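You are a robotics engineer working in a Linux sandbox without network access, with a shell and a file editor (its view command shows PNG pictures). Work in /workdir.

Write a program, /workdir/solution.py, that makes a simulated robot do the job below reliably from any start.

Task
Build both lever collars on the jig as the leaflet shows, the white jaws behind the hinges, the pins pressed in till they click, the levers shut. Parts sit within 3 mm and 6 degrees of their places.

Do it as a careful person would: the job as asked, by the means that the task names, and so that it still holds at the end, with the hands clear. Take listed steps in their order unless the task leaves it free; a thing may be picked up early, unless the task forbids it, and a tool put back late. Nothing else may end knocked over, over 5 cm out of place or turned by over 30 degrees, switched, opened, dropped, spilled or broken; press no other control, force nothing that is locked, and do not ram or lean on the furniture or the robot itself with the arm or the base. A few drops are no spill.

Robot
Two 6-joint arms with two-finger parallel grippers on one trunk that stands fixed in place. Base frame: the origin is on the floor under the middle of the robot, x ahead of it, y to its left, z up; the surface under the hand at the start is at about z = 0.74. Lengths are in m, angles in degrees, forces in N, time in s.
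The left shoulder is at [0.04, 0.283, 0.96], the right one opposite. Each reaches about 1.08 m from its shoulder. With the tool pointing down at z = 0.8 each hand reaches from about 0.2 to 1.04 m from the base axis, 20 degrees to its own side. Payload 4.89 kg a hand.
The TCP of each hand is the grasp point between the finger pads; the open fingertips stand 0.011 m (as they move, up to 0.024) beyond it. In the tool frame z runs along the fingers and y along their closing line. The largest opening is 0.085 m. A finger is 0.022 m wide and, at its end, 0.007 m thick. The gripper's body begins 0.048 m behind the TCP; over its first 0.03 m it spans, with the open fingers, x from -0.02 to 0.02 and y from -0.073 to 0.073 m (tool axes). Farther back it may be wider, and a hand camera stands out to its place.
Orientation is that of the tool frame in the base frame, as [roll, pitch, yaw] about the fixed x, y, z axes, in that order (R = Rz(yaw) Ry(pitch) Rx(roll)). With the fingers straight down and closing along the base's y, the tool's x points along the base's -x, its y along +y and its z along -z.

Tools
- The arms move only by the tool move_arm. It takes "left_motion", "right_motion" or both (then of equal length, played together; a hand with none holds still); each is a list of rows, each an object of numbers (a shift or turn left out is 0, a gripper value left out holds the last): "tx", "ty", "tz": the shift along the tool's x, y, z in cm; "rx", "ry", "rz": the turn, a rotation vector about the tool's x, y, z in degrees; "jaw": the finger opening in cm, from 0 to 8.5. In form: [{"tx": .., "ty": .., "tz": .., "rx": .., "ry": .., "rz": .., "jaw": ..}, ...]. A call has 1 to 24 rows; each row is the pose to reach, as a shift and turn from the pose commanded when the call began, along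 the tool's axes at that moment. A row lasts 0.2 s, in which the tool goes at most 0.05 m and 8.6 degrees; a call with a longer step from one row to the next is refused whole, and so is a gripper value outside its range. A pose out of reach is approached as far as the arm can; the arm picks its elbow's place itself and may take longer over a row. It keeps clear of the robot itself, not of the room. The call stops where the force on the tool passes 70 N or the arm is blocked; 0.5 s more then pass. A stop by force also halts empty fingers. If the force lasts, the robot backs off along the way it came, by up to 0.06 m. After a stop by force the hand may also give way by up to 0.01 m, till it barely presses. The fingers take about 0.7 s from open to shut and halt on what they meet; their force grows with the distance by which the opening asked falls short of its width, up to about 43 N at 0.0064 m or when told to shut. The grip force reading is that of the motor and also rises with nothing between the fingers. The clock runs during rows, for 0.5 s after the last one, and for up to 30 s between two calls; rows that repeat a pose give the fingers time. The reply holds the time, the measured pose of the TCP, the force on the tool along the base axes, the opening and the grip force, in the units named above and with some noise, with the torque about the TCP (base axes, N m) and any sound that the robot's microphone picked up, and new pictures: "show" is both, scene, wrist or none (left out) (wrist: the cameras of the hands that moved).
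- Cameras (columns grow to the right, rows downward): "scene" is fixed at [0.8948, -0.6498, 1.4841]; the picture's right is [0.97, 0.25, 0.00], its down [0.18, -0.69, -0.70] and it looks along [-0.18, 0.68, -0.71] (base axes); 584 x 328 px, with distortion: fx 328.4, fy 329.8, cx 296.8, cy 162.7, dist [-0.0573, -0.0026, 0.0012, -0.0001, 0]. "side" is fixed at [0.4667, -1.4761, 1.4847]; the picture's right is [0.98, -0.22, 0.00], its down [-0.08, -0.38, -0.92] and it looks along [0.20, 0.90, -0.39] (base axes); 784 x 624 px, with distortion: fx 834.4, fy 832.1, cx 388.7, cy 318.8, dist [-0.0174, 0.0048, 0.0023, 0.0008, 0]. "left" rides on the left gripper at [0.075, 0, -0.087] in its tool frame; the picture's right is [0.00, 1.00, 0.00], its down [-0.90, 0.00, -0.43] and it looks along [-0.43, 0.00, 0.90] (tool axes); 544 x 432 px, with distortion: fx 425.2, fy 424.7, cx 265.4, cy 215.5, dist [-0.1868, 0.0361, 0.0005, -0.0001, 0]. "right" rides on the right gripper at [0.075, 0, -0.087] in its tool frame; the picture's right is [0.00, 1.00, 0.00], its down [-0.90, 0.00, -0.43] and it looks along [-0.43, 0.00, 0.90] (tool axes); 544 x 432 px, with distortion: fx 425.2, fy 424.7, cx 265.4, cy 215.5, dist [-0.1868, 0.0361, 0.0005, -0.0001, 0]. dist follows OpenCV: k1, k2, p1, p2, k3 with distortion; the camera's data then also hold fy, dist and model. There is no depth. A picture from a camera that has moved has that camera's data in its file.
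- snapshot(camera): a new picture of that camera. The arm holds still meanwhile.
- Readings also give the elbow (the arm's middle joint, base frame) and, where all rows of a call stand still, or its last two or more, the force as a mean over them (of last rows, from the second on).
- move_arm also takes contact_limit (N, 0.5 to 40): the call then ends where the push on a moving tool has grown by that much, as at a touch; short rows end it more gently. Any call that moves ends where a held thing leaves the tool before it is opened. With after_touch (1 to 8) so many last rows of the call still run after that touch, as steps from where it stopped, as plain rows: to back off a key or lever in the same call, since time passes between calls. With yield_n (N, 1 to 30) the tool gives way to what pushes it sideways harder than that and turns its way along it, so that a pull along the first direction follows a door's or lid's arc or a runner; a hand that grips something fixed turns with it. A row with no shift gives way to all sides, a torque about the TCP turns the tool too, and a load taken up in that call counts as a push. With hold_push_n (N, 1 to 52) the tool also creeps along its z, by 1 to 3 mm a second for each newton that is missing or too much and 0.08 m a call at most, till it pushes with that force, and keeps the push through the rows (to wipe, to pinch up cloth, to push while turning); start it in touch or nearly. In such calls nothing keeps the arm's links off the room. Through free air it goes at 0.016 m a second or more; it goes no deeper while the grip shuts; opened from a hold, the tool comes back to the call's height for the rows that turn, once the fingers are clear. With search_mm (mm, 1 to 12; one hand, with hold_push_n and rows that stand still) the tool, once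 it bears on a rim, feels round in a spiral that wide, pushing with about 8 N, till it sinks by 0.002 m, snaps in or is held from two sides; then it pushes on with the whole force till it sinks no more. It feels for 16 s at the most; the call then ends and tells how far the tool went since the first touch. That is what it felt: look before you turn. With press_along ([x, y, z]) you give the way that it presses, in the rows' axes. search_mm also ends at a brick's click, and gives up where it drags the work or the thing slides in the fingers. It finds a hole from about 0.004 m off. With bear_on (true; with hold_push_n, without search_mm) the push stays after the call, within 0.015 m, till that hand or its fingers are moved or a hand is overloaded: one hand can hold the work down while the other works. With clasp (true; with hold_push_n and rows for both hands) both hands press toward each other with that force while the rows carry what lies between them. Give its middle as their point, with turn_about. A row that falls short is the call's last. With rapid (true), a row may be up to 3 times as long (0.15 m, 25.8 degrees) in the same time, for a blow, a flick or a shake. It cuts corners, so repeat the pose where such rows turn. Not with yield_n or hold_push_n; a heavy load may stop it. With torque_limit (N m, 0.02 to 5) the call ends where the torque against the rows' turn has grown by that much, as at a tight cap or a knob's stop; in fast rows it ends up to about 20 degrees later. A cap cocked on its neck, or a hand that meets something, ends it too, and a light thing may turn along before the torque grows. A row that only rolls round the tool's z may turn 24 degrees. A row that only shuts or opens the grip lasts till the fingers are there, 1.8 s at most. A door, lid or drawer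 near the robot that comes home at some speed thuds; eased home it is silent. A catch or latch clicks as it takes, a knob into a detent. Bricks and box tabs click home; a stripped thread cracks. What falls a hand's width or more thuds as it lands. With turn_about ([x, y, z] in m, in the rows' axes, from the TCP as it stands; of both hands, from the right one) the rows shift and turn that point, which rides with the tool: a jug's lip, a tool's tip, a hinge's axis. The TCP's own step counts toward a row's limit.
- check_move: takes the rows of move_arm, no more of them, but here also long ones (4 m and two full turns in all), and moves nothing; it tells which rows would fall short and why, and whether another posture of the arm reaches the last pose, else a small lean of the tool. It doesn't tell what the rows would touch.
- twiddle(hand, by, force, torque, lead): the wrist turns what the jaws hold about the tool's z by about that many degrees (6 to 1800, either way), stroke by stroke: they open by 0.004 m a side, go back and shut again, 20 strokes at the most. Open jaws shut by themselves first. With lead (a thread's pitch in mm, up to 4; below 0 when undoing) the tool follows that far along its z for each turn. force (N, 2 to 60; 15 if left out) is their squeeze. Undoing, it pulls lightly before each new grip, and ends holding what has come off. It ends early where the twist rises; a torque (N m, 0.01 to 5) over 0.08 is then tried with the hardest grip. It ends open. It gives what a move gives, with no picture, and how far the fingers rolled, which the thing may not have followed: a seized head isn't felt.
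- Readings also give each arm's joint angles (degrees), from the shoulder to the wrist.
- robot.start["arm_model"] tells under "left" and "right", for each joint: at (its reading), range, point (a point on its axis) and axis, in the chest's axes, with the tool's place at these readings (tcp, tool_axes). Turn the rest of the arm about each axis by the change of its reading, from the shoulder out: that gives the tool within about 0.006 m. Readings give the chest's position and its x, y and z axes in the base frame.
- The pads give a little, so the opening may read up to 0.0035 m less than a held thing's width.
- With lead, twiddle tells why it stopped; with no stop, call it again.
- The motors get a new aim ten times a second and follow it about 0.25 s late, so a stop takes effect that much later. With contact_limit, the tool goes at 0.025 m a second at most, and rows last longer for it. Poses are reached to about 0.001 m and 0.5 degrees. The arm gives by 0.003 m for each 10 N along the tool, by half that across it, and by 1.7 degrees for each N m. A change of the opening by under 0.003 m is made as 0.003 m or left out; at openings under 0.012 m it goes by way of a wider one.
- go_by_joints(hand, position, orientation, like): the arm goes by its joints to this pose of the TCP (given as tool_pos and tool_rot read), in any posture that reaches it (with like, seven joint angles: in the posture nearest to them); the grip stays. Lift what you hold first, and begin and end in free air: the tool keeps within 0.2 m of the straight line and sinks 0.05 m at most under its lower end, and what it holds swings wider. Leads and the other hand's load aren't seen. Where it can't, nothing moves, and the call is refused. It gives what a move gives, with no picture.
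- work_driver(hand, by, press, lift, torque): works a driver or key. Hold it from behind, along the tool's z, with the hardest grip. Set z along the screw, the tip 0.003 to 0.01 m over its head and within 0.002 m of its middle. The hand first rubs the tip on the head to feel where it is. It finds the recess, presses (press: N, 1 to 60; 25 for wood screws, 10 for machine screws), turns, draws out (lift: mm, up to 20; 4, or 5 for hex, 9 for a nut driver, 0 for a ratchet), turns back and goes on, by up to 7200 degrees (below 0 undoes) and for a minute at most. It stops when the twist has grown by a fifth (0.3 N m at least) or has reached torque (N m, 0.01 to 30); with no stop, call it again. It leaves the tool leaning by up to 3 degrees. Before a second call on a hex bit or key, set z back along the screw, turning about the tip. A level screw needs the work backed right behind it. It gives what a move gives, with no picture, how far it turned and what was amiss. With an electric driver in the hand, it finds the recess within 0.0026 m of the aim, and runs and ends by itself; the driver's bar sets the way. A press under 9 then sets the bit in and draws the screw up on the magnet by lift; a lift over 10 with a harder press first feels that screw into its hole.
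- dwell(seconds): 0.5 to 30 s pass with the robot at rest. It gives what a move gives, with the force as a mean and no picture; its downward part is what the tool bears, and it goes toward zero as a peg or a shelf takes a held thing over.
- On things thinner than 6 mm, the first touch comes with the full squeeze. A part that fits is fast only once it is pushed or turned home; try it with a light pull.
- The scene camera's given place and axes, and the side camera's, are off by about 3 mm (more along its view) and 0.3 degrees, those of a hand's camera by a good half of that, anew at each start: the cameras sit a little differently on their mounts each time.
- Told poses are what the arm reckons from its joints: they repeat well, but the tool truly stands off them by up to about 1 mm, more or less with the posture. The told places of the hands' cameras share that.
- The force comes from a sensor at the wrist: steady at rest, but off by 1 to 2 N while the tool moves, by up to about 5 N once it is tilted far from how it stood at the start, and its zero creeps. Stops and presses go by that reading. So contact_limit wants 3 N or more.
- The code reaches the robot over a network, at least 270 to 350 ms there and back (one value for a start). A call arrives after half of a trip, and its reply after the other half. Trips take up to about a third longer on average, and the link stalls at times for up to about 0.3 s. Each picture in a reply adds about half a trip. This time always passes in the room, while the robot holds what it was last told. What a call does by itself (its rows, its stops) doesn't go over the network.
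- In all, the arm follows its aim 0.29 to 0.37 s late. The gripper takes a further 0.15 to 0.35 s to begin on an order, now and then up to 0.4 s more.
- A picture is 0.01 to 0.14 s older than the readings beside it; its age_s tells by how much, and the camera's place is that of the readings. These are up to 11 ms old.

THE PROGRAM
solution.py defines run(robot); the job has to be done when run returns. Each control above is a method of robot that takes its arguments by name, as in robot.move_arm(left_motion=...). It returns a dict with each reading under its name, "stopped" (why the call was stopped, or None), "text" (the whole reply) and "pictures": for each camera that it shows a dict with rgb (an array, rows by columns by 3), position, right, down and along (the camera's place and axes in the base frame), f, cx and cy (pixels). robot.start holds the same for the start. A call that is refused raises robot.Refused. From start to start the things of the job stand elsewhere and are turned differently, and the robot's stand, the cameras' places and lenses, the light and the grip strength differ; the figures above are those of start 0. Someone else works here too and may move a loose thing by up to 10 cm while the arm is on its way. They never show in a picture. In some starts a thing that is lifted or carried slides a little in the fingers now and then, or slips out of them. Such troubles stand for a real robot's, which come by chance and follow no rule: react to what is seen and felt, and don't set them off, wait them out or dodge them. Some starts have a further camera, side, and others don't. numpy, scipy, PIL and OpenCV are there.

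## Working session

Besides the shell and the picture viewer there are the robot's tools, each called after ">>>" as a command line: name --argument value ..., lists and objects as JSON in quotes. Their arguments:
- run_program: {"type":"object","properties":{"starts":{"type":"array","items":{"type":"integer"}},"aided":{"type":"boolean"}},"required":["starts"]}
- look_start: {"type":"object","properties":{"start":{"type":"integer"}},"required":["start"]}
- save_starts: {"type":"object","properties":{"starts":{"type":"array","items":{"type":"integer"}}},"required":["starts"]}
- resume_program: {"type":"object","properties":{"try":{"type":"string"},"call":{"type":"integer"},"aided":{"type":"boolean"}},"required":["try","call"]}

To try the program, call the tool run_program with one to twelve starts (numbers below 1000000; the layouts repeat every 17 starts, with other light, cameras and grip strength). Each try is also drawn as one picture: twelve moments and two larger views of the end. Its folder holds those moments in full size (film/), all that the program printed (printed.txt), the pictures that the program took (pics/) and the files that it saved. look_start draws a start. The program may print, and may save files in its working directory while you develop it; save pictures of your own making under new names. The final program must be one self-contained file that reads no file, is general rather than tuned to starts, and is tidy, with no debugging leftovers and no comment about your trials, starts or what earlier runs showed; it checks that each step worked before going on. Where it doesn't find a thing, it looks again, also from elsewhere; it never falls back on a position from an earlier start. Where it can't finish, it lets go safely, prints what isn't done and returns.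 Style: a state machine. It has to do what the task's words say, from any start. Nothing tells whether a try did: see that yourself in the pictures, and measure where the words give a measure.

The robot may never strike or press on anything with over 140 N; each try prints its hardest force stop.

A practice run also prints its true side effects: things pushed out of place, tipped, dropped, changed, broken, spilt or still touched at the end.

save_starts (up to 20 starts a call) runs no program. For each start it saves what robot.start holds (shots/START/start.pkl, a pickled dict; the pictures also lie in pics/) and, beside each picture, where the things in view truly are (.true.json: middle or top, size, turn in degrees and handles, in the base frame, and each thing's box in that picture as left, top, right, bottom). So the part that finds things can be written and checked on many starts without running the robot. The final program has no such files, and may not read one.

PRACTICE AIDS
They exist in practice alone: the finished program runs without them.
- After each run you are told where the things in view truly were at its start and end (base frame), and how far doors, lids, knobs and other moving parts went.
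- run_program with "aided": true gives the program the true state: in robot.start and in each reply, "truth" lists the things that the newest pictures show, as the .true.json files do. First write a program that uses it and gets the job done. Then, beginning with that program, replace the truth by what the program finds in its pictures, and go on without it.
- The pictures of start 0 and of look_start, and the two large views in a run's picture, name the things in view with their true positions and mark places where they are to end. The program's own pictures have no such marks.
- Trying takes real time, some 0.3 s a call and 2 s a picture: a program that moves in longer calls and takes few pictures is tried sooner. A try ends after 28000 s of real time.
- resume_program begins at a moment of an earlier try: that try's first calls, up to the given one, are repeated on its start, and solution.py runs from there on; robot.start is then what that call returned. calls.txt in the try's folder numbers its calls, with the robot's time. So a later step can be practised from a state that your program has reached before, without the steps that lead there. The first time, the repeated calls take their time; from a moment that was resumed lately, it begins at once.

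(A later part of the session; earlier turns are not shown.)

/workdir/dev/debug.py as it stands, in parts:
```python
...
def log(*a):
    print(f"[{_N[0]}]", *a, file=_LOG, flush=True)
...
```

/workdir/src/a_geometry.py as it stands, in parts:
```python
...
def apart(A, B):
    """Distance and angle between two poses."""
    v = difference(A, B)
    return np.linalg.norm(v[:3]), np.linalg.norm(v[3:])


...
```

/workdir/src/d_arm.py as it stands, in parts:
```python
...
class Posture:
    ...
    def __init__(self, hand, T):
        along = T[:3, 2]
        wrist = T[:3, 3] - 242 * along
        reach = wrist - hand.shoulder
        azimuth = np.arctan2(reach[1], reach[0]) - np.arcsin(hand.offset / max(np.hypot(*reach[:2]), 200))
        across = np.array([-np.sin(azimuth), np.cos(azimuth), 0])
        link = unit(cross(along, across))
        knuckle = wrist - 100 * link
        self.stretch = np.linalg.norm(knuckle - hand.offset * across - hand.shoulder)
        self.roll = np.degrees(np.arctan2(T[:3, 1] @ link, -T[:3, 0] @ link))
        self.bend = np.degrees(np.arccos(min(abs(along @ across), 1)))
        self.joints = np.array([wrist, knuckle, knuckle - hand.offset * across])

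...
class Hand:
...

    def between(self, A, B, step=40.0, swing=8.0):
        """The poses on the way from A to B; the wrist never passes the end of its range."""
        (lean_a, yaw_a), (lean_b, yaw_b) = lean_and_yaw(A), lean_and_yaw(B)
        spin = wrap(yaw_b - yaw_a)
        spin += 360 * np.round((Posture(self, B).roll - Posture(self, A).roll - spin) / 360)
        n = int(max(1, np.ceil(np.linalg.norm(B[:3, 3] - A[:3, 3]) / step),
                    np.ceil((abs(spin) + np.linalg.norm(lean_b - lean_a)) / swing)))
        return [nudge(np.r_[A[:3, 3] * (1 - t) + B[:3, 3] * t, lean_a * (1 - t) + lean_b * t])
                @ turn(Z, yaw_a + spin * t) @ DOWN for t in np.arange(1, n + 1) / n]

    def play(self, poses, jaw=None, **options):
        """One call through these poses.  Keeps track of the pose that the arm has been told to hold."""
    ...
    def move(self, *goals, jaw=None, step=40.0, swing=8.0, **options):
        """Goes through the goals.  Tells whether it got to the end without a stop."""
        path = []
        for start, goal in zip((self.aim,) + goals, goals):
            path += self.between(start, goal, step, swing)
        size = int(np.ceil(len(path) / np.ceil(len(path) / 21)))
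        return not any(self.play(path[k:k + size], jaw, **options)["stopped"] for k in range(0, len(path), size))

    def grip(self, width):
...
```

>>> run_program --starts '[1,4,6,7,10,11,12,13,14,15,16,8]' --aided true

```text
start 1: the program crashed; ended at 33 s after 18 calls; force stops 0; side effects: none; picture: runs/010_start1/film.png
truly, at the start (base frame, m): collar ring middle [0.711, 0.203, 0.77], turned -103.0 degrees; clamp jaw middle [0.729, -0.19, 0.767], turned 0.0 degrees; rubber pad middle [0.729, -0.24, 0.767], turned 0.0 degrees; rubber pad middle [0.729, -0.29, 0.767], turned 0.0 degrees; rubber pad middle [0.729, -0.34, 0.767], turned 0.0 degrees; cam lever middle [0.885, 0.16, 0.764], turned 180.0 degrees; collar ring middle [0.698, 0.328, 0.77], turned -140.0 degrees; clamp jaw middle [0.789, -0.29, 0.767], turned 0.0 degrees; rubber pad middle [0.789, -0.34, 0.767], turned 0.0 degrees; rubber pad middle [0.789, -0.19, 0.767], turned 0.0 degrees; rubber pad middle [0.789, -0.24, 0.767], turned 0.0 degrees; cam lever middle [0.866, 0.352, 0.76], turned -42.0 degrees; hinge pin middle [0.865, -0.22, 0.774], turned -90.0 degrees; hinge pin middle [0.865, -0.29, 0.774], turned -90.0 degrees; collar jig middle [0.777, -0.02, 0.762], turned -90.0 degrees
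truly, at the end (base frame, m): collar ring middle [0.711, 0.203, 0.77], turned -103.0 degrees; clamp jaw middle [0.729, -0.19, 0.767], turned 0.0 degrees; rubber pad middle [0.729, -0.24, 0.767], turned 0.0 degrees; rubber pad middle [0.729, -0.29, 0.767], turned 0.0 degrees; rubber pad middle [0.729, -0.34, 0.767], turned 0.0 degrees; cam lever middle [0.885, 0.16, 0.764], turned 180.0 degrees; collar ring middle [0.698, 0.328, 0.77], turned -140.0 degrees; clamp jaw middle [0.789, -0.29, 0.767], turned 0.0 degrees; rubber pad middle [0.789, -0.34, 0.767], turned 0.0 degrees; rubber pad middle [0.789, -0.19, 0.767], turned 0.0 degrees; rubber pad middle [0.789, -0.24, 0.767], turned 0.0 degrees; cam lever middle [0.866, 0.352, 0.76], turned -42.0 degrees; hinge pin middle [0.865, -0.22, 0.774], turned -90.0 degrees; hinge pin middle [0.865, -0.29, 0.774], turned -90.0 degrees; collar jig middle [0.777, -0.02, 0.762], turned -90.0 degrees; collar board middle [0.815, -0.02, 0.761], turned -90.0 degrees
truly, parts that move: spray bottle trigger turns from 0 (shut) to 20 (open) degrees: -0 at the start, -0 to -0 on the way, -0 at the end
Traceback (most recent call last):
  File "solution.py", line 649, in run
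    if Posture(L, T).strain < 9: L.move(T); L.look(); log('cal', 'left')
                                 ~~~~~~^^^
  File "solution.py", line 582, in move
    return not any(self.play(path[k:k + size], jaw, **options)["stopped"] for k in range(0, len(path), size))
               ~~~^^^^^^^^^^^^^^^^^^^^^^^^^^^^^^^^^^^^^^^^^^^^^^^^^^^^^^^^^^^^^^^^^^^^^^^^^^^^^^^^^^^^^^^^^^^
  File "solution.py", line 582, in <genexpr>
    return not any(self.play(path[k:k + size], jaw, **options)["stopped"] for k in range(0, len(path), size))
                   ~~~~~~~~~^^^^^^^^^^^^^^^^^^^^^^^^^^^^^^^^^^
  File "solution.py", line 564, in play
    reply = self.link.call("move_arm", **{self.name + "_motion": rows}, **options)
  File "solution.py", line 607, in _call
    reply = _call0(self, control, **arguments)
  File "solution.py", line 492, in call
    reply = getattr(self.robot, control)(**arguments)
Refused: row 1 steps farther than a row can; nothing moved

start 4: the program crashed; ended at 35 s after 18 calls; force stops 0; side effects: none; picture: runs/010_start4/film.png
truly, at the start (base frame, m): collar ring middle [0.691, 0.144, 0.77], turned 123.0 degrees; clamp jaw middle [0.679, -0.24, 0.767], turned 0.0 degrees; rubber pad middle [0.679, -0.29, 0.767], turned 0.0 degrees; rubber pad middle [0.679, -0.34, 0.767], turned 0.0 degrees; rubber pad middle [0.679, -0.39, 0.767], turned 0.0 degrees; cam lever middle [0.811, 0.127, 0.764], turned 13.0 degrees; collar ring middle [0.694, 0.304, 0.767], turned 138.0 degrees; clamp jaw middle [0.739, -0.34, 0.767], turned 0.0 degrees; rubber pad middle [0.739, -0.39, 0.767], turned 0.0 degrees; rubber pad middle [0.739, -0.24, 0.767], turned 0.0 degrees; rubber pad middle [0.739, -0.29, 0.767], turned 0.0 degrees; cam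 lever middle [0.835, 0.277, 0.764], turned 155.0 degrees; hinge pin middle [0.818, -0.287, 0.757], turned -33.0 degrees; hinge pin middle [0.815, -0.34, 0.774], turned -90.0 degrees; collar jig middle [0.727, -0.07, 0.762], turned -90.0 degrees; collar board middle [0.765, -0.07, 0.761], turned -90.0 degrees
truly, at the end (base frame, m): collar ring middle [0.691, 0.144, 0.77], turned 123.0 degrees; clamp jaw middle [0.679, -0.24, 0.767], turned 0.0 degrees; rubber pad middle [0.679, -0.29, 0.767], turned 0.0 degrees; rubber pad middle [0.679, -0.34, 0.767], turned 0.0 degrees; rubber pad middle [0.679, -0.39, 0.767], turned 0.0 degrees; cam lever middle [0.811, 0.127, 0.764], turned 13.0 degrees; collar ring middle [0.694, 0.304, 0.767], turned 138.0 degrees; clamp jaw middle [0.739, -0.34, 0.767], turned 0.0 degrees; rubber pad middle [0.739, -0.39, 0.767], turned 0.0 degrees; rubber pad middle [0.739, -0.24, 0.767], turned 0.0 degrees; rubber pad middle [0.739, -0.29, 0.767], turned 0.0 degrees; cam lever middle [0.835, 0.277, 0.764], turned 155.0 degrees; hinge pin middle [0.818, -0.287, 0.757], turned -33.0 degrees; hinge pin middle [0.815, -0.34, 0.774], turned -90.0 degrees; collar jig middle [0.727, -0.07, 0.762], turned -90.0 degrees; collar board middle [0.765, -0.07, 0.761], turned -90.0 degrees
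truly, parts that move: spray bottle trigger turns from 0 (shut) to 20 (open) degrees: -0 at the start, -0 to -0 on the way, -0 at the end
Traceback (most recent call last):
  File "solution.py", line 649, in run
    if Posture(L, T).strain < 9: L.move(T); L.look(); log('cal', 'left')
                                 ~~~~~~^^^
  File "solution.py", line 582, in move
    return not any(self.play(path[k:k + size], jaw, **options)["stopped"] for k in range(0, len(path), size))
               ~~~^^^^^^^^^^^^^^^^^^^^^^^^^^^^^^^^^^^^^^^^^^^^^^^^^^^^^^^^^^^^^^^^^^^^^^^^^^^^^^^^^^^^^^^^^^^
  File "solution.py", line 582, in <genexpr>
    return not any(self.play(path[k:k + size], jaw, **options)["stopped"] for k in range(0, len(path), size))
                   ~~~~~~~~~^^^^^^^^^^^^^^^^^^^^^^^^^^^^^^^^^^
  File "solution.py", line 564, in play
    reply = self.link.call("move_arm", **{self.name + "_motion": rows}, **options)
  File "solution.py", line 607, in _call
    reply = _call0(self, control, **arguments)
  File "solution.py", line 492, in call
    reply = getattr(self.robot, control)(**arguments)
Refused: row 1 steps farther than a row can; nothing moved

start 6: the program crashed; ended at 33 s after 18 calls; force stops 0; side effects: none; picture: runs/010_start6/film.png
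truly, at the start (base frame, m): collar ring middle [0.733, 0.22, 0.77], turned -2.0 degrees; clamp jaw middle [0.679, -0.19, 0.767], turned 0.0 degrees; rubber pad middle [0.679, -0.24, 0.767], turned 0.0 degrees; rubber pad middle [0.679, -0.29, 0.767], turned 0.0 degrees; rubber pad middle [0.679, -0.34, 0.767], turned 0.0 degrees; cam lever middle [0.835, 0.16, 0.764], turned 180.0 degrees; collar ring middle [0.673, 0.352, 0.767], turned 145.0 degrees; clamp jaw middle [0.739, -0.29, 0.767], turned 0.0 degrees; rubber pad middle [0.739, -0.34, 0.767], turned 0.0 degrees; rubber pad middle [0.739, -0.19, 0.767], turned 0.0 degrees; rubber pad middle [0.739, -0.24, 0.767], turned 0.0 degrees; cam lever middle [0.834, 0.234, 0.764], turned 92.0 degrees; hinge pin middle [0.815, -0.22, 0.774], turned -90.0 degrees; hinge pin middle [0.825, -0.279, 0.757], turned 6.0 degrees; collar jig middle [0.727, -0.02, 0.762], turned -90.0 degrees; collar board middle [0.765, -0.02, 0.761], turned -90.0 degrees
truly, at the end (base frame, m): collar ring middle [0.733, 0.22, 0.77], turned -2.0 degrees; clamp jaw middle [0.679, -0.19, 0.767], turned 0.0 degrees; rubber pad middle [0.679, -0.24, 0.767], turned 0.0 degrees; rubber pad middle [0.679, -0.29, 0.767], turned 0.0 degrees; rubber pad middle [0.679, -0.34, 0.767], turned 0.0 degrees; cam lever middle [0.835, 0.16, 0.764], turned 180.0 degrees; collar ring middle [0.673, 0.352, 0.767], turned 145.0 degrees; clamp jaw middle [0.739, -0.29, 0.767], turned 0.0 degrees; rubber pad middle [0.739, -0.34, 0.767], turned 0.0 degrees; rubber pad middle [0.739, -0.19, 0.767], turned 0.0 degrees; rubber pad middle [0.739, -0.24, 0.767], turned 0.0 degrees; cam lever middle [0.834, 0.234, 0.764], turned 92.0 degrees; hinge pin middle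 [0.815, -0.22, 0.774], turned -90.0 degrees; hinge pin middle [0.825, -0.279, 0.757], turned 6.0 degrees; collar jig middle [0.727, -0.02, 0.762], turned -90.0 degrees; collar board middle [0.765, -0.02, 0.761], turned -90.0 degrees
truly, parts that move: spray bottle trigger turns from 0 (shut) to 20 (open) degrees: -0 at the start, -0 to -0 on the way, -0 at the end
Traceback (most recent call last):
  File "solution.py", line 649, in run
    if Posture(L, T).strain < 9: L.move(T); L.look(); log('cal', 'left')
                                 ~~~~~~^^^
  File "solution.py", line 582, in move
    return not any(self.play(path[k:k + size], jaw, **options)["stopped"] for k in range(0, len(path), size))
               ~~~^^^^^^^^^^^^^^^^^^^^^^^^^^^^^^^^^^^^^^^^^^^^^^^^^^^^^^^^^^^^^^^^^^^^^^^^^^^^^^^^^^^^^^^^^^^
  File "solution.py", line 582, in <genexpr>
    return not any(self.play(path[k:k + size], jaw, **options)["stopped"] for k in range(0, len(path), size))
                   ~~~~~~~~~^^^^^^^^^^^^^^^^^^^^^^^^^^^^^^^^^^
  File "solution.py", line 564, in play
    reply = self.link.call("move_arm", **{self.name + "_motion": rows}, **options)
  File "solution.py", line 607, in _call
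    reply = _call0(self, control, **arguments)
  File "solution.py", line 492, in call
    reply = getattr(self.robot, control)(**arguments)
Refused: row 1 steps farther than a row can; nothing moved

start 7: the program crashed; ended at 35 s after 18 calls; force stops 0; side effects: none; picture: runs/010_start7/film.png
truly, at the start (base frame, m): collar ring middle [0.747, 0.17, 0.77], turned 180.0 degrees; clamp jaw middle [0.729, -0.19, 0.767], turned 0.0 degrees; rubber pad middle [0.729, -0.24, 0.767], turned 0.0 degrees; rubber pad middle [0.729, -0.29, 0.767], turned 0.0 degrees; rubber pad middle [0.729, -0.34, 0.767], turned 0.0 degrees; cam lever middle [0.885, 0.16, 0.764], turned 180.0 degrees; collar ring middle [0.753, 0.299, 0.77], turned 3.0 degrees; clamp jaw middle [0.789, -0.29, 0.767], turned 0.0 degrees; rubber pad middle [0.789, -0.34, 0.767], turned 0.0 degrees; rubber pad middle [0.789, -0.19, 0.767], turned 0.0 degrees; rubber pad middle [0.789, -0.24, 0.767], turned 0.0 degrees; cam lever middle [0.879, 0.373, 0.75], turned -64.0 degrees; hinge pin middle [0.872, -0.239, 0.757], turned -79.0 degrees; hinge pin middle [0.865, -0.29, 0.774], turned -90.0 degrees; collar jig middle [0.777, -0.02, 0.762], turned -90.0 degrees; collar board middle [0.815, -0.02, 0.761], turned -90.0 degrees
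truly, at the end (base frame, m): collar ring middle [0.747, 0.17, 0.77], turned 180.0 degrees; clamp jaw middle [0.729, -0.19, 0.767], turned 0.0 degrees; rubber pad middle [0.729, -0.24, 0.767], turned 0.0 degrees; rubber pad middle [0.729, -0.29, 0.767], turned 0.0 degrees; rubber pad middle [0.729, -0.34, 0.767], turned 0.0 degrees; cam lever middle [0.885, 0.16, 0.764], turned 180.0 degrees; collar ring middle [0.753, 0.299, 0.77], turned 3.0 degrees; clamp jaw middle [0.789, -0.29, 0.767], turned 0.0 degrees; rubber pad middle [0.789, -0.34, 0.767], turned 0.0 degrees; rubber pad middle [0.789, -0.19, 0.767], turned 0.0 degrees; rubber pad middle [0.789, -0.24, 0.767], turned 0.0 degrees; cam lever middle [0.879, 0.373, 0.75], turned -64.0 degrees; hinge pin middle [0.872, -0.239, 0.757], turned -79.0 degrees; hinge pin middle [0.865, -0.29, 0.774], turned -90.0 degrees; collar jig middle [0.777, -0.02, 0.762], turned -90.0 degrees; collar board middle [0.815, -0.02, 0.761], turned -90.0 degrees
truly, parts that move: spray bottle trigger turns from 0 (shut) to 20 (open) degrees: -0 at the start, -0 to -0 on the way, -0 at the end
Traceback (most recent call last):
  File "solution.py", line 649, in run
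    if Posture(L, T).strain < 9: L.move(T); L.look(); log('cal', 'left')
                                 ~~~~~~^^^
  File "solution.py", line 582, in move
    return not any(self.play(path[k:k + size], jaw, **options)["stopped"] for k in range(0, len(path), size))
               ~~~^^^^^^^^^^^^^^^^^^^^^^^^^^^^^^^^^^^^^^^^^^^^^^^^^^^^^^^^^^^^^^^^^^^^^^^^^^^^^^^^^^^^^^^^^^^
  File "solution.py", line 582, in <genexpr>
    return not any(self.play(path[k:k + size], jaw, **options)["stopped"] for k in range(0, len(path), size))
                   ~~~~~~~~~^^^^^^^^^^^^^^^^^^^^^^^^^^^^^^^^^^
  File "solution.py", line 564, in play
    reply = self.link.call("move_arm", **{self.name + "_motion": rows}, **options)
  File "solution.py", line 607, in _call
    reply = _call0(self, control, **arguments)
  File "solution.py", line 492, in call
    reply = getattr(self.robot, control)(**arguments)
Refused: row 1 steps farther than a row can; nothing moved

start 10: the program crashed; ended at 33 s after 18 calls; force stops 0; side effects: none; picture: runs/010_start10/film.png
truly, at the start (base frame, m): collar ring middle [0.747, 0.17, 0.77], turned 180.0 degrees; clamp jaw middle [0.729, -0.19, 0.767], turned 0.0 degrees; rubber pad middle [0.729, -0.24, 0.767], turned 0.0 degrees; rubber pad middle [0.729, -0.29, 0.767], turned 0.0 degrees; rubber pad middle [0.729, -0.34, 0.767], turned 0.0 degrees; cam lever middle [0.902, 0.169, 0.764], turned -115.0 degrees; collar ring middle [0.693, 0.344, 0.767], turned 98.0 degrees; clamp jaw middle [0.789, -0.29, 0.767], turned 0.0 degrees; rubber pad middle [0.789, -0.34, 0.767], turned 0.0 degrees; rubber pad middle [0.789, -0.19, 0.767], turned 0.0 degrees; rubber pad middle [0.789, -0.24, 0.767], turned 0.0 degrees;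 cam lever middle [0.862, 0.361, 0.753], turned 84.0 degrees; hinge pin middle [0.865, -0.22, 0.774], turned -90.0 degrees; hinge pin middle [0.881, -0.29, 0.757], turned -52.0 degrees; collar jig middle [0.777, -0.02, 0.762], turned -90.0 degrees
truly, at the end (base frame, m): collar ring middle [0.747, 0.17, 0.77], turned 180.0 degrees; clamp jaw middle [0.729, -0.19, 0.767], turned 0.0 degrees; rubber pad middle [0.729, -0.24, 0.767], turned 0.0 degrees; rubber pad middle [0.729, -0.29, 0.767], turned 0.0 degrees; rubber pad middle [0.729, -0.34, 0.767], turned 0.0 degrees; cam lever middle [0.902, 0.169, 0.764], turned -115.0 degrees; collar ring middle [0.693, 0.344, 0.767], turned 98.0 degrees; clamp jaw middle [0.789, -0.29, 0.767], turned 0.0 degrees; rubber pad middle [0.789, -0.34, 0.767], turned 0.0 degrees; rubber pad middle [0.789, -0.19, 0.767], turned 0.0 degrees; rubber pad middle [0.789, -0.24, 0.767], turned 0.0 degrees; cam lever middle [0.862, 0.361, 0.753], turned 84.0 degrees; hinge pin middle [0.865, -0.22, 0.774], turned -90.0 degrees; hinge pin middle [0.881, -0.29, 0.757], turned -52.0 degrees; collar jig middle [0.777, -0.02, 0.762], turned -90.0 degrees; collar board middle [0.815, -0.02, 0.761], turned -90.0 degrees
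Traceback (most recent call last):
  File "solution.py", line 649, in run
    if Posture(L, T).strain < 9: L.move(T); L.look(); log('cal', 'left')
                                 ~~~~~~^^^
  File "solution.py", line 582, in move
    return not any(self.play(path[k:k + size], jaw, **options)["stopped"] for k in range(0, len(path), size))
               ~~~^^^^^^^^^^^^^^^^^^^^^^^^^^^^^^^^^^^^^^^^^^^^^^^^^^^^^^^^^^^^^^^^^^^^^^^^^^^^^^^^^^^^^^^^^^^
  File "solution.py", line 582, in <genexpr>
    return not any(self.play(path[k:k + size], jaw, **options)["stopped"] for k in range(0, len(path), size))
                   ~~~~~~~~~^^^^^^^^^^^^^^^^^^^^^^^^^^^^^^^^^^
  File "solution.py", line 564, in play
    reply = self.link.call("move_arm", **{self.name + "_motion": rows}, **options)
  File "solution.py", line 607, in _call
    reply = _call0(self, control, **arguments)
  File "solution.py", line 492, in call
    reply = getattr(self.robot, control)(**arguments)
Refused: row 1 steps farther than a row can; nothing moved

start 11: the program crashed; ended at 35 s after 18 calls; force stops 0; side effects: none; picture: runs/010_start11/film.png
truly, at the start (base frame, m): collar ring middle [0.697, 0.17, 0.77], turned 180.0 degrees; clamp jaw middle [0.679, -0.19, 0.767], turned 0.0 degrees; rubber pad middle [0.679, -0.24, 0.767], turned 0.0 degrees; rubber pad middle [0.679, -0.29, 0.767], turned 0.0 degrees; rubber pad middle [0.679, -0.34, 0.767], turned 0.0 degrees; cam lever middle [0.835, 0.16, 0.764], turned 180.0 degrees; collar ring middle [0.668, 0.361, 0.766], turned -164.0 degrees; clamp jaw middle [0.739, -0.29, 0.767], turned 0.0 degrees; rubber pad middle [0.739, -0.34, 0.767], turned 0.0 degrees; rubber pad middle [0.739, -0.19, 0.767], turned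 0.0 degrees; rubber pad middle [0.739, -0.24, 0.767], turned 0.0 degrees; cam lever middle [0.832, 0.3, 0.764], turned 75.0 degrees; hinge pin middle [0.815, -0.22, 0.774], turned -90.0 degrees; hinge pin middle [0.811, -0.273, 0.757], turned -173.0 degrees; collar jig middle [0.727, -0.02, 0.762], turned -90.0 degrees; collar board middle [0.765, -0.02, 0.761], turned -90.0 degrees
truly, at the end (base frame, m): collar ring middle [0.697, 0.17, 0.77], turned 180.0 degrees; clamp jaw middle [0.679, -0.19, 0.767], turned 0.0 degrees; rubber pad middle [0.679, -0.24, 0.767], turned 0.0 degrees; rubber pad middle [0.679, -0.29, 0.767], turned 0.0 degrees; rubber pad middle [0.679, -0.34, 0.767], turned 0.0 degrees; cam lever middle [0.835, 0.16, 0.764], turned 180.0 degrees; collar ring middle [0.668, 0.361, 0.766], turned -164.0 degrees; clamp jaw middle [0.739, -0.29, 0.767], turned 0.0 degrees; rubber pad middle [0.739, -0.34, 0.767], turned 0.0 degrees; rubber pad middle [0.739, -0.19, 0.767], turned 0.0 degrees; rubber pad middle [0.739, -0.24, 0.767], turned 0.0 degrees; cam lever middle [0.832, 0.3, 0.764], turned 75.0 degrees; hinge pin middle [0.815, -0.22, 0.774], turned -90.0 degrees; hinge pin middle [0.811, -0.273, 0.757], turned -173.0 degrees; collar jig middle [0.727, -0.02, 0.762], turned -90.0 degrees; collar board middle [0.765, -0.02, 0.761], turned -90.0 degrees
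truly, parts that move: spray bottle trigger turns from 0 (shut) to 20 (open) degrees: -0 at the start, -0 to -0 on the way, -0 at the end
Traceback (most recent call last):
  File "solution.py", line 649, in run
    if Posture(L, T).strain < 9: L.move(T); L.look(); log('cal', 'left')
                                 ~~~~~~^^^
  File "solution.py", line 582, in move
    return not any(self.play(path[k:k + size], jaw, **options)["stopped"] for k in range(0, len(path), size))
               ~~~^^^^^^^^^^^^^^^^^^^^^^^^^^^^^^^^^^^^^^^^^^^^^^^^^^^^^^^^^^^^^^^^^^^^^^^^^^^^^^^^^^^^^^^^^^^
  File "solution.py", line 582, in <genexpr>
    return not any(self.play(path[k:k + size], jaw, **options)["stopped"] for k in range(0, len(path), size))
                   ~~~~~~~~~^^^^^^^^^^^^^^^^^^^^^^^^^^^^^^^^^^
  File "solution.py", line 564, in play
    reply = self.link.call("move_arm", **{self.name + "_motion": rows}, **options)
  File "solution.py", line 607, in _call
    reply = _call0(self, control, **arguments)
  File "solution.py", line 492, in call
    reply = getattr(self.robot, control)(**arguments)
Refused: row 1 steps farther than a row can; nothing moved

start 12: the program crashed; ended at 35 s after 18 calls; force stops 0; side effects: none; picture: runs/010_start12/film.png
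truly, at the start (base frame, m): collar ring middle [0.746, 0.07, 0.77], turned -180.0 degrees; clamp jaw middle [0.729, -0.29, 0.767], turned 0.0 degrees; rubber pad middle [0.729, -0.34, 0.767], turned 0.0 degrees; rubber pad middle [0.729, -0.39, 0.767], turned 0.0 degrees; rubber pad middle [0.729, -0.44, 0.767], turned 0.0 degrees; cam lever middle [0.86, 0.075, 0.764], turned -125.0 degrees; collar ring middle [0.698, 0.182, 0.77], turned -61.0 degrees; clamp jaw middle [0.789, -0.39, 0.767], turned 0.0 degrees; rubber pad middle [0.789, -0.44, 0.767], turned 0.0 degrees; rubber pad middle [0.789, -0.29, 0.767], turned 0.0 degrees; rubber pad middle [0.789, -0.34, 0.767], turned 0.0 degrees; cam lever middle [0.886, 0.221, 0.764], turned 150.0 degrees; hinge pin middle [0.865, -0.32, 0.774], turned -90.0 degrees; hinge pin middle [0.876, -0.403, 0.757], turned -32.0 degrees; collar jig middle [0.777, -0.12, 0.762], turned -90.0 degrees; collar board middle [0.815, -0.12, 0.761], turned -90.0 degrees
truly, at the end (base frame, m): collar ring middle [0.746, 0.07, 0.77], turned -180.0 degrees; clamp jaw middle [0.729, -0.29, 0.767], turned 0.0 degrees; rubber pad middle [0.729, -0.34, 0.767], turned 0.0 degrees; rubber pad middle [0.729, -0.39, 0.767], turned 0.0 degrees; rubber pad middle [0.729, -0.44, 0.767], turned 0.0 degrees; cam lever middle [0.86, 0.075, 0.764], turned -125.0 degrees; collar ring middle [0.698, 0.182, 0.77], turned -61.0 degrees; clamp jaw middle [0.789, -0.39, 0.767], turned 0.0 degrees; rubber pad middle [0.789, -0.44, 0.767], turned 0.0 degrees; rubber pad middle [0.789, -0.29, 0.767], turned 0.0 degrees; rubber pad middle [0.789, -0.34, 0.767], turned 0.0 degrees; cam lever middle [0.886, 0.221, 0.764], turned 150.0 degrees; hinge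 pin middle [0.865, -0.32, 0.774], turned -90.0 degrees; hinge pin middle [0.876, -0.403, 0.757], turned -32.0 degrees; collar jig middle [0.777, -0.12, 0.762], turned -90.0 degrees; collar board middle [0.815, -0.12, 0.761], turned -90.0 degrees
truly, parts that move: spray bottle trigger turns from 0 (shut) to 20 (open) degrees: -0 at the start, -0 to -0 on the way, -0 at the end
Traceback (most recent call last):
  File "solution.py", line 649, in run
    if Posture(L, T).strain < 9: L.move(T); L.look(); log('cal', 'left')
                                 ~~~~~~^^^
  File "solution.py", line 582, in move
    return not any(self.play(path[k:k + size], jaw, **options)["stopped"] for k in range(0, len(path), size))
               ~~~^^^^^^^^^^^^^^^^^^^^^^^^^^^^^^^^^^^^^^^^^^^^^^^^^^^^^^^^^^^^^^^^^^^^^^^^^^^^^^^^^^^^^^^^^^^
  File "solution.py", line 582, in <genexpr>
    return not any(self.play(path[k:k + size], jaw, **options)["stopped"] for k in range(0, len(path), size))
                   ~~~~~~~~~^^^^^^^^^^^^^^^^^^^^^^^^^^^^^^^^^^
  File "solution.py", line 564, in play
    reply = self.link.call("move_arm", **{self.name + "_motion": rows}, **options)
  File "solution.py", line 607, in _call
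    reply = _call0(self, control, **arguments)
  File "solution.py", line 492, in call
    reply = getattr(self.robot, control)(**arguments)
Refused: row 1 steps farther than a row can; nothing moved

start 13: the program crashed; ended at 32 s after 18 calls; force stops 0; side effects: none; picture: runs/010_start13/film.png
truly, at the start (base frame, m): collar ring middle [0.691, 0.204, 0.77], turned 172.0 degrees; clamp jaw middle [0.729, -0.19, 0.767], turned 0.0 degrees; rubber pad middle [0.729, -0.24, 0.767], turned 0.0 degrees; rubber pad middle [0.729, -0.29, 0.767], turned 0.0 degrees; rubber pad middle [0.729, -0.34, 0.767], turned 0.0 degrees; cam lever middle [0.893, 0.17, 0.764], turned 149.0 degrees; collar ring middle [0.731, 0.358, 0.766], turned 50.0 degrees; clamp jaw middle [0.789, -0.29, 0.767], turned 0.0 degrees; rubber pad middle [0.789, -0.34, 0.767], turned 0.0 degrees; rubber pad middle [0.789, -0.19, 0.767], turned 0.0 degrees; rubber pad middle [0.789, -0.24, 0.767], turned 0.0 degrees; cam lever middle [0.913, 0.333, 0.753], turned 87.0 degrees; hinge pin middle [0.865, -0.22, 0.774], turned -90.0 degrees; hinge pin middle [0.865, -0.29, 0.774], turned -90.0 degrees; collar jig middle [0.777, -0.02, 0.762], turned -90.0 degrees; collar board middle [0.815, -0.02, 0.761], turned -90.0 degrees
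truly, at the end (base frame, m): collar ring middle [0.691, 0.204, 0.77], turned 172.0 degrees; clamp jaw middle [0.729, -0.19, 0.767], turned 0.0 degrees; rubber pad middle [0.729, -0.24, 0.767], turned 0.0 degrees; rubber pad middle [0.729, -0.29, 0.767], turned 0.0 degrees; rubber pad middle [0.729, -0.34, 0.767], turned 0.0 degrees; cam lever middle [0.893, 0.17, 0.764], turned 149.0 degrees; collar ring middle [0.731, 0.358, 0.766], turned 50.0 degrees; clamp jaw middle [0.789, -0.29, 0.767], turned 0.0 degrees; rubber pad middle [0.789, -0.34, 0.767], turned 0.0 degrees; rubber pad middle [0.789, -0.19, 0.767], turned 0.0 degrees; rubber pad middle [0.789, -0.24, 0.767], turned 0.0 degrees; cam lever middle [0.913, 0.333, 0.753], turned 87.0 degrees; hinge pin middle [0.865, -0.22, 0.774], turned -90.0 degrees; hinge pin middle [0.865, -0.29, 0.774], turned -90.0 degrees; collar jig middle [0.777, -0.02, 0.762], turned -90.0 degrees; collar board middle [0.815, -0.02, 0.761], turned -90.0 degrees
truly, parts that move: spray bottle trigger turns from 0 (shut) to 20 (open) degrees: -0 at the start, -0 to -0 on the way, -0 at the end
Traceback (most recent call last):
  File "solution.py", line 649, in run
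    if Posture(L, T).strain < 9: L.move(T); L.look(); log('cal', 'left')
                                 ~~~~~~^^^
  File "solution.py", line 582, in move
    return not any(self.play(path[k:k + size], jaw, **options)["stopped"] for k in range(0, len(path), size))
               ~~~^^^^^^^^^^^^^^^^^^^^^^^^^^^^^^^^^^^^^^^^^^^^^^^^^^^^^^^^^^^^^^^^^^^^^^^^^^^^^^^^^^^^^^^^^^^
  File "solution.py", line 582, in <genexpr>
    return not any(self.play(path[k:k + size], jaw, **options)["stopped"] for k in range(0, len(path), size))
                   ~~~~~~~~~^^^^^^^^^^^^^^^^^^^^^^^^^^^^^^^^^^
  File "solution.py", line 564, in play
    reply = self.link.call("move_arm", **{self.name + "_motion": rows}, **options)
  File "solution.py", line 607, in _call
    reply = _call0(self, control, **arguments)
  File "solution.py", line 492, in call
    reply = getattr(self.robot, control)(**arguments)
Refused: row 1 steps farther than a row can; nothing moved

start 14: the program crashed; ended at 34 s after 18 calls; force stops 0; side effects: none; picture: runs/010_start14/film.png
truly, at the start (base frame, m): collar ring middle [0.77, 0.078, 0.77], turned 87.0 degrees; clamp jaw middle [0.779, -0.29, 0.767], turned 0.0 degrees; rubber pad middle [0.779, -0.34, 0.767], turned 0.0 degrees; rubber pad middle [0.779, -0.39, 0.767], turned 0.0 degrees; rubber pad middle [0.779, -0.44, 0.767], turned 0.0 degrees; cam lever middle [0.916, 0.062, 0.764], turned -19.0 degrees; collar ring middle [0.946, 0.153, 0.77], turned 179.0 degrees; clamp jaw middle [0.839, -0.39, 0.767], turned 0.0 degrees; rubber pad middle [0.839, -0.44, 0.767], turned 0.0 degrees; rubber pad middle [0.839, -0.29, 0.767], turned 0.0 degrees; rubber pad middle [0.839, -0.34, 0.767], turned 0.0 degrees; cam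 lever middle [0.924, 0.264, 0.746], turned 179.0 degrees; hinge pin middle [0.915, -0.32, 0.774], turned -90.0 degrees; hinge pin middle [0.915, -0.39, 0.774], turned -90.0 degrees; spray bottle trigger middle [0.362, -0.752, 0.985], turned to -0.0 degrees (shut 0.0, open 20.0)
truly, at the end (base frame, m): collar ring middle [0.77, 0.078, 0.77], turned 87.0 degrees; clamp jaw middle [0.779, -0.29, 0.767], turned 0.0 degrees; rubber pad middle [0.779, -0.34, 0.767], turned 0.0 degrees; rubber pad middle [0.779, -0.39, 0.767], turned 0.0 degrees; rubber pad middle [0.779, -0.44, 0.767], turned 0.0 degrees; cam lever middle [0.916, 0.062, 0.764], turned -19.0 degrees; collar ring middle [0.946, 0.153, 0.77], turned 179.0 degrees; clamp jaw middle [0.839, -0.39, 0.767], turned 0.0 degrees; rubber pad middle [0.839, -0.44, 0.767], turned 0.0 degrees; rubber pad middle [0.839, -0.29, 0.767], turned 0.0 degrees; rubber pad middle [0.839, -0.34, 0.767], turned 0.0 degrees; cam lever middle [0.924, 0.264, 0.746], turned 179.0 degrees; hinge pin middle [0.915, -0.32, 0.774], turned -90.0 degrees; hinge pin middle [0.915, -0.39, 0.774], turned -90.0 degrees; collar jig middle [0.827, -0.12, 0.762], turned -90.0 degrees; collar board middle [0.865, -0.12, 0.761], turned -90.0 degrees
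truly, parts that move: spray bottle trigger turns from 0 (shut) to 20 (open) degrees: -0 at the start, -0 to -0 on the way, -0 at the end
Traceback (most recent call last):
  File "solution.py", line 652, in run
    L.move(upright((520, 420, 1020)))
    ~~~~~~^^^^^^^^^^^^^^^^^^^^^^^^^^^
  File "solution.py", line 582, in move
    return not any(self.play(path[k:k + size], jaw, **options)["stopped"] for k in range(0, len(path), size))
               ~~~^^^^^^^^^^^^^^^^^^^^^^^^^^^^^^^^^^^^^^^^^^^^^^^^^^^^^^^^^^^^^^^^^^^^^^^^^^^^^^^^^^^^^^^^^^^
  File "solution.py", line 582, in <genexpr>
    return not any(self.play(path[k:k + size], jaw, **options)["stopped"] for k in range(0, len(path), size))
                   ~~~~~~~~~^^^^^^^^^^^^^^^^^^^^^^^^^^^^^^^^^^
  File "solution.py", line 564, in play
    reply = self.link.call("move_arm", **{self.name + "_motion": rows}, **options)
  File "solution.py", line 607, in _call
    reply = _call0(self, control, **arguments)
  File "solution.py", line 492, in call
    reply = getattr(self.robot, control)(**arguments)
Refused: row 1 steps farther than a row can; nothing moved

start 15: the program crashed; ended at 35 s after 18 calls; force stops 0; side effects: none; picture: runs/010_start15/film.png
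truly, at the start (base frame, m): collar ring middle [0.688, 0.132, 0.77], turned -53.0 degrees; clamp jaw middle [0.729, -0.24, 0.767], turned 0.0 degrees; rubber pad middle [0.729, -0.29, 0.767], turned 0.0 degrees; rubber pad middle [0.729, -0.34, 0.767], turned 0.0 degrees; rubber pad middle [0.729, -0.39, 0.767], turned 0.0 degrees; cam lever middle [0.871, 0.122, 0.764], turned 75.0 degrees; collar ring middle [0.87, 0.325, 0.765], turned 76.0 degrees; clamp jaw middle [0.789, -0.34, 0.767], turned 0.0 degrees; rubber pad middle [0.789, -0.39, 0.767], turned 0.0 degrees; rubber pad middle [0.789, -0.24, 0.767], turned 0.0 degrees; rubber pad middle [0.789, -0.29, 0.767], turned 0.0 degrees; cam lever middle [0.868, 0.21, 0.764], turned 55.0 degrees; hinge pin middle [0.877, -0.251, 0.757], turned 88.0 degrees; hinge pin middle [0.865, -0.34, 0.774], turned -90.0 degrees; collar jig middle [0.777, -0.07, 0.762], turned -90.0 degrees; collar board middle [0.815, -0.07, 0.761], turned -90.0 degrees
truly, at the end (base frame, m): collar ring middle [0.688, 0.132, 0.77], turned -53.0 degrees; clamp jaw middle [0.729, -0.24, 0.767], turned 0.0 degrees; rubber pad middle [0.729, -0.29, 0.767], turned 0.0 degrees; rubber pad middle [0.729, -0.34, 0.767], turned 0.0 degrees; rubber pad middle [0.729, -0.39, 0.767], turned 0.0 degrees; cam lever middle [0.871, 0.122, 0.764], turned 75.0 degrees; collar ring middle [0.87, 0.325, 0.765], turned 76.0 degrees; clamp jaw middle [0.789, -0.34, 0.767], turned 0.0 degrees; rubber pad middle [0.789, -0.39, 0.767], turned 0.0 degrees; rubber pad middle [0.789, -0.24, 0.767], turned 0.0 degrees; rubber pad middle [0.789, -0.29, 0.767], turned 0.0 degrees; cam lever middle [0.868, 0.21, 0.764], turned 55.0 degrees; hinge pin middle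 [0.877, -0.251, 0.757], turned 88.0 degrees; hinge pin middle [0.865, -0.34, 0.774], turned -90.0 degrees; collar jig middle [0.777, -0.07, 0.762], turned -90.0 degrees; collar board middle [0.815, -0.07, 0.761], turned -90.0 degrees
truly, parts that move: spray bottle trigger turns from 0 (shut) to 20 (open) degrees: -0 at the start, -0 to -0 on the way, -0 at the end
Traceback (most recent call last):
  File "solution.py", line 649, in run
    if Posture(L, T).strain < 9: L.move(T); L.look(); log('cal', 'left')
                                 ~~~~~~^^^
  File "solution.py", line 582, in move
    return not any(self.play(path[k:k + size], jaw, **options)["stopped"] for k in range(0, len(path), size))
               ~~~^^^^^^^^^^^^^^^^^^^^^^^^^^^^^^^^^^^^^^^^^^^^^^^^^^^^^^^^^^^^^^^^^^^^^^^^^^^^^^^^^^^^^^^^^^^
  File "solution.py", line 582, in <genexpr>
    return not any(self.play(path[k:k + size], jaw, **options)["stopped"] for k in range(0, len(path), size))
                   ~~~~~~~~~^^^^^^^^^^^^^^^^^^^^^^^^^^^^^^^^^^
  File "solution.py", line 564, in play
    reply = self.link.call("move_arm", **{self.name + "_motion": rows}, **options)
  File "solution.py", line 607, in _call
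    reply = _call0(self, control, **arguments)
  File "solution.py", line 492, in call
    reply = getattr(self.robot, control)(**arguments)
Refused: row 1 steps farther than a row can; nothing moved

start 16: the program crashed; ended at 34 s after 18 calls; force stops 0; side effects: none; picture: runs/010_start16/film.png
truly, at the start (base frame, m): collar ring middle [0.647, 0.17, 0.77], turned 180.0 degrees; clamp jaw middle [0.629, -0.19, 0.767], turned 0.0 degrees; rubber pad middle [0.629, -0.24, 0.767], turned 0.0 degrees; rubber pad middle [0.629, -0.29, 0.767], turned 0.0 degrees; rubber pad middle [0.629, -0.34, 0.767], turned 0.0 degrees; cam lever middle [0.79, 0.149, 0.764], turned 14.0 degrees; collar ring middle [0.647, 0.353, 0.768], turned -63.0 degrees; clamp jaw middle [0.689, -0.29, 0.767], turned 0.0 degrees; rubber pad middle [0.689, -0.34, 0.767], turned 0.0 degrees; rubber pad middle [0.689, -0.19, 0.767], turned 0.0 degrees; rubber pad middle [0.689, -0.24, 0.767], turned 0.0 degrees; cam lever middle [0.779, 0.244, 0.764], turned 83.0 degrees; hinge pin middle [0.768, -0.207, 0.757], turned 87.0 degrees; hinge pin middle [0.778, -0.28, 0.757], turned -155.0 degrees; collar jig middle [0.677, -0.02, 0.762], turned -90.0 degrees; collar board middle [0.715, -0.02, 0.761], turned -90.0 degrees
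truly, at the end (base frame, m): collar ring middle [0.647, 0.17, 0.77], turned 180.0 degrees; clamp jaw middle [0.629, -0.19, 0.767], turned 0.0 degrees; rubber pad middle [0.629, -0.24, 0.767], turned 0.0 degrees; rubber pad middle [0.629, -0.29, 0.767], turned 0.0 degrees; rubber pad middle [0.629, -0.34, 0.767], turned 0.0 degrees; cam lever middle [0.79, 0.149, 0.764], turned 14.0 degrees; collar ring middle [0.647, 0.353, 0.768], turned -63.0 degrees; clamp jaw middle [0.689, -0.29, 0.767], turned 0.0 degrees; rubber pad middle [0.689, -0.34, 0.767], turned 0.0 degrees; rubber pad middle [0.689, -0.19, 0.767], turned 0.0 degrees; rubber pad middle [0.689, -0.24, 0.767], turned 0.0 degrees; cam lever middle [0.779, 0.244, 0.764], turned 83.0 degrees; hinge pin middle [0.768, -0.207, 0.757], turned 87.0 degrees; hinge pin middle [0.778, -0.28, 0.757], turned -155.0 degrees; collar jig middle [0.677, -0.02, 0.762], turned -90.0 degrees; collar board middle [0.715, -0.02, 0.761], turned -90.0 degrees
truly, parts that move: spray bottle trigger turns from 0 (shut) to 20 (open) degrees: -0 at the start, -0 to -0 on the way, -0 at the end
Traceback (most recent call last):
  File "solution.py", line 649, in run
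    if Posture(L, T).strain < 9: L.move(T); L.look(); log('cal', 'left')
                                 ~~~~~~^^^
  File "solution.py", line 582, in move
    return not any(self.play(path[k:k + size], jaw, **options)["stopped"] for k in range(0, len(path), size))
               ~~~^^^^^^^^^^^^^^^^^^^^^^^^^^^^^^^^^^^^^^^^^^^^^^^^^^^^^^^^^^^^^^^^^^^^^^^^^^^^^^^^^^^^^^^^^^^
  File "solution.py", line 582, in <genexpr>
    return not any(self.play(path[k:k + size], jaw, **options)["stopped"] for k in range(0, len(path), size))
                   ~~~~~~~~~^^^^^^^^^^^^^^^^^^^^^^^^^^^^^^^^^^
  File "solution.py", line 564, in play
    reply = self.link.call("move_arm", **{self.name + "_motion": rows}, **options)
  File "solution.py", line 607, in _call
    reply = _call0(self, control, **arguments)
  File "solution.py", line 492, in call
    reply = getattr(self.robot, control)(**arguments)
Refused: row 1 steps farther than a row can; nothing moved

start 8: the program crashed; ended at 33 s after 18 calls; force stops 0; side effects: none; picture: runs/010_start8/film.png
truly, at the start (base frame, m): collar ring middle [0.804, 0.316, 0.765], turned 4.0 degrees; clamp jaw middle [0.679, -0.24, 0.767], turned 0.0 degrees; rubber pad middle [0.679, -0.29, 0.767], turned 0.0 degrees; rubber pad middle [0.679, -0.34, 0.767], turned 0.0 degrees; rubber pad middle [0.679, -0.39, 0.767], turned 0.0 degrees; cam lever middle [0.823, 0.106, 0.764], turned -109.0 degrees; collar ring middle [0.668, 0.309, 0.767], turned -68.0 degrees; clamp jaw middle [0.739, -0.34, 0.767], turned 0.0 degrees; rubber pad middle [0.739, -0.39, 0.767], turned 0.0 degrees; rubber pad middle [0.739, -0.24, 0.767], turned 0.0 degrees; rubber pad middle [0.739, -0.29, 0.767], turned 0.0 degrees; cam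 lever middle [0.835, 0.21, 0.764], turned 180.0 degrees; hinge pin middle [0.815, -0.27, 0.774], turned -90.0 degrees; hinge pin middle [0.815, -0.34, 0.774], turned -90.0 degrees; collar jig middle [0.727, -0.07, 0.762], turned -90.0 degrees; collar board middle [0.765, -0.07, 0.761], turned -90.0 degrees
truly, at the end (base frame, m): collar ring middle [0.804, 0.316, 0.765], turned 4.0 degrees; clamp jaw middle [0.679, -0.24, 0.767], turned 0.0 degrees; rubber pad middle [0.679, -0.29, 0.767], turned 0.0 degrees; rubber pad middle [0.679, -0.34, 0.767], turned 0.0 degrees; rubber pad middle [0.679, -0.39, 0.767], turned 0.0 degrees; cam lever middle [0.823, 0.106, 0.764], turned -109.0 degrees; collar ring middle [0.668, 0.309, 0.767], turned -68.0 degrees; clamp jaw middle [0.739, -0.34, 0.767], turned 0.0 degrees; rubber pad middle [0.739, -0.39, 0.767], turned 0.0 degrees; rubber pad middle [0.739, -0.24, 0.767], turned 0.0 degrees; rubber pad middle [0.739, -0.29, 0.767], turned 0.0 degrees; cam lever middle [0.835, 0.21, 0.764], turned 180.0 degrees; hinge pin middle [0.815, -0.27, 0.774], turned -90.0 degrees; hinge pin middle [0.815, -0.34, 0.774], turned -90.0 degrees; collar jig middle [0.727, -0.07, 0.762], turned -90.0 degrees; collar board middle [0.765, -0.07, 0.761], turned -90.0 degrees
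Traceback (most recent call last):
  File "solution.py", line 649, in run
    if Posture(L, T).strain < 9: L.move(T); L.look(); log('cal', 'left')
                                 ~~~~~~^^^
  File "solution.py", line 582, in move
    return not any(self.play(path[k:k + size], jaw, **options)["stopped"] for k in range(0, len(path), size))
               ~~~^^^^^^^^^^^^^^^^^^^^^^^^^^^^^^^^^^^^^^^^^^^^^^^^^^^^^^^^^^^^^^^^^^^^^^^^^^^^^^^^^^^^^^^^^^^
  File "solution.py", line 582, in <genexpr>
    return not any(self.play(path[k:k + size], jaw, **options)["stopped"] for k in range(0, len(path), size))
                   ~~~~~~~~~^^^^^^^^^^^^^^^^^^^^^^^^^^^^^^^^^^
  File "solution.py", line 564, in play
    reply = self.link.call("move_arm", **{self.name + "_motion": rows}, **options)
  File "solution.py", line 607, in _call
    reply = _call0(self, control, **arguments)
  File "solution.py", line 492, in call
    reply = getattr(self.robot, control)(**arguments)
Refused: row 1 steps farther than a row can; nothing moved
```

```bash
cd /workdir; ls -d runs/010*; cat runs/010_start7/log.txt | cut -c1-120 | head -20; grep -h -E "touch|skip" runs/010*/log.txt | tr '\n' ';'
```

```text
runs/010_start1
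runs/010_start10
runs/010_start11
runs/010_start12
runs/010_start13
runs/010_start14
runs/010_start15
runs/010_start16
runs/010_start4
runs/010_start6
runs/010_start7
runs/010_start8
[3] survey left -40 0 [ 0.59 -0.17  0.13 -0.1  -0.2  -0.  ]
[5] survey left 30 0 [-0.08 -0.7   0.43  0.   -0.1   0.1 ]
[7] survey left 30 0 [-0.16 -0.17  0.13  0.   -0.1   0.1 ]
[9] survey left -45 0 [-0.3  -0.85  0.33  0.2  -0.2  -0.2 ]
[11] jig left -45 0 [-0.26 -0.07  0.15 -0.1   0.1  -0.2 ]
[13] jig left 10 0 [-0.33 -0.81 -0.13 -0.2   0.3   0.2 ]
[16] jig left -90 0 [  3.44   3.2    0.27  -0.06  -0.1  114.7 ]
```

```bash
cd /workdir
python - <<'E'
s=open('src/d_arm.py').read()
s=s.replace("np.arctan2(T[:3, 1] @ link, -T[:3, 0] @ link)","np.arctan2(-T[:3, 1] @ link, -T[:3, 0] @ link)")
s=s.replace('''        size = int(np.ceil(len(path) / np.ceil(len(path) / 21)))
        return not any(self.play(path[k:k + size], jaw, **options)["stopped"] for k in range(0, len(path), size))
''','''        size = int(np.ceil(len(path) / np.ceil(len(path) / 22)))
        for k in range(0, len(path), size):
            if self.play(path[k:k + size], jaw, **options)["stopped"]:
                return False
            if np.any(np.array(apart(self.aim, path[k:k + size][-1])) > (9, 0.55 + (k + size >= len(path)) * 3)):
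                return False
        return True
''').replace('''            if np.any(np.array(apart(self.aim, path[k:k + size][-1])) > (9, 0.55 + (k + size >= len(path)) * 3)):
                return False
''','''            if max(apart(self.aim, path[k:k + size][-1])) > 2.5:
                return False
''').replace("swing=8.0","swing=7.5").replace('''        """Goes through the goals.  Tells whether it got to the end without a stop."""''','''        """Goes through the goals.  Tells whether it got there."""''')
s=s.replace('''        size = int(np.ceil(len(path) / np.ceil(len(path) / 22)))
        for k in range(0, len(path), size):
            if self.play(path[k:k + size], jaw, **options)["stopped"]:
                return False
            if max(apart(self.aim, path[k:k + size][-1])) > 2.5:
                return False
''','''        size = int(np.ceil(len(path) / np.ceil(len(path) / 22)))
        for leg in (path[k:k + size] for k in range(0, len(path), size)):
            if self.play(leg, jaw, **options)["stopped"] or np.any(np.array(apart(self.aim, leg[-1])) > (3, 1)):
                return False
''')
open('src/d_arm.py','w').write(s)
E
cat > dev/tail.py <<'E'

_run0 = run
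def run(robot):
    import traceback, time
    t0 = time.process_time()
    try:
        _run0(robot)
    except Exception:
        log('CRASH', traceback.format_exc()); print('crash logged')
    log('cpu', round(time.process_time() - t0, 1))
E
cat src/a_geometry.py src/b_parts.py src/c_vision.py src/d_arm.py dev/debug.py dev/e7.py dev/tail.py > solution.py; rm -rf runs/010_*
```

```text
(no output)
```

>>> run_program --starts '[7]' --aided true

```text
start 7: the program ran to its end; ended at 167 s after 72 calls; force stops 0; side effects: none; picture: runs/011_start7/film.png
truly, at the start (base frame, m): collar ring middle [0.747, 0.17, 0.77], turned 180.0 degrees; clamp jaw middle [0.729, -0.19, 0.767], turned 0.0 degrees; rubber pad middle [0.729, -0.24, 0.767], turned 0.0 degrees; rubber pad middle [0.729, -0.29, 0.767], turned 0.0 degrees; rubber pad middle [0.729, -0.34, 0.767], turned 0.0 degrees; cam lever middle [0.885, 0.16, 0.764], turned 180.0 degrees; collar ring middle [0.753, 0.299, 0.77], turned 3.0 degrees; clamp jaw middle [0.789, -0.29, 0.767], turned 0.0 degrees; rubber pad middle [0.789, -0.34, 0.767], turned 0.0 degrees; rubber pad middle [0.789, -0.19, 0.767], turned 0.0 degrees; rubber pad middle [0.789, -0.24, 0.767], turned 0.0 degrees; cam lever middle [0.879, 0.373, 0.75], turned -64.0 degrees; hinge pin middle [0.872, -0.239, 0.757], turned -79.0 degrees; hinge pin middle [0.865, -0.29, 0.774], turned -90.0 degrees; collar jig middle [0.777, -0.02, 0.762], turned -90.0 degrees; collar board middle [0.815, -0.02, 0.761], turned -90.0 degrees
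truly, at the end (base frame, m): collar ring middle [0.747, 0.17, 0.77], turned 180.0 degrees; clamp jaw middle [0.729, -0.19, 0.767], turned 0.0 degrees; rubber pad middle [0.729, -0.24, 0.767], turned 0.0 degrees; rubber pad middle [0.729, -0.29, 0.767], turned 0.0 degrees; rubber pad middle [0.729, -0.34, 0.767], turned 0.0 degrees; cam lever middle [0.885, 0.16, 0.764], turned 180.0 degrees; collar ring middle [0.753, 0.299, 0.77], turned 3.0 degrees; clamp jaw middle [0.789, -0.29, 0.767], turned 0.0 degrees; rubber pad middle [0.789, -0.34, 0.767], turned 0.0 degrees; rubber pad middle [0.789, -0.19, 0.767], turned 0.0 degrees; rubber pad middle [0.789, -0.24, 0.767], turned 0.0 degrees; cam lever middle [0.879, 0.373, 0.75], turned -64.0 degrees; hinge pin middle [0.872, -0.239, 0.757], turned -79.0 degrees; hinge pin middle [0.865, -0.29, 0.774], turned -90.0 degrees; collar board middle [0.815, -0.02, 0.761], turned -90.0 degrees; collar jig middle [0.777, -0.02, 0.762], turned -90.0 degrees
truly, parts that move: spray bottle trigger turns from 0 (shut) to 20 (open) degrees: -0 at the start, -0 to -0 on the way, -0 at the end
```

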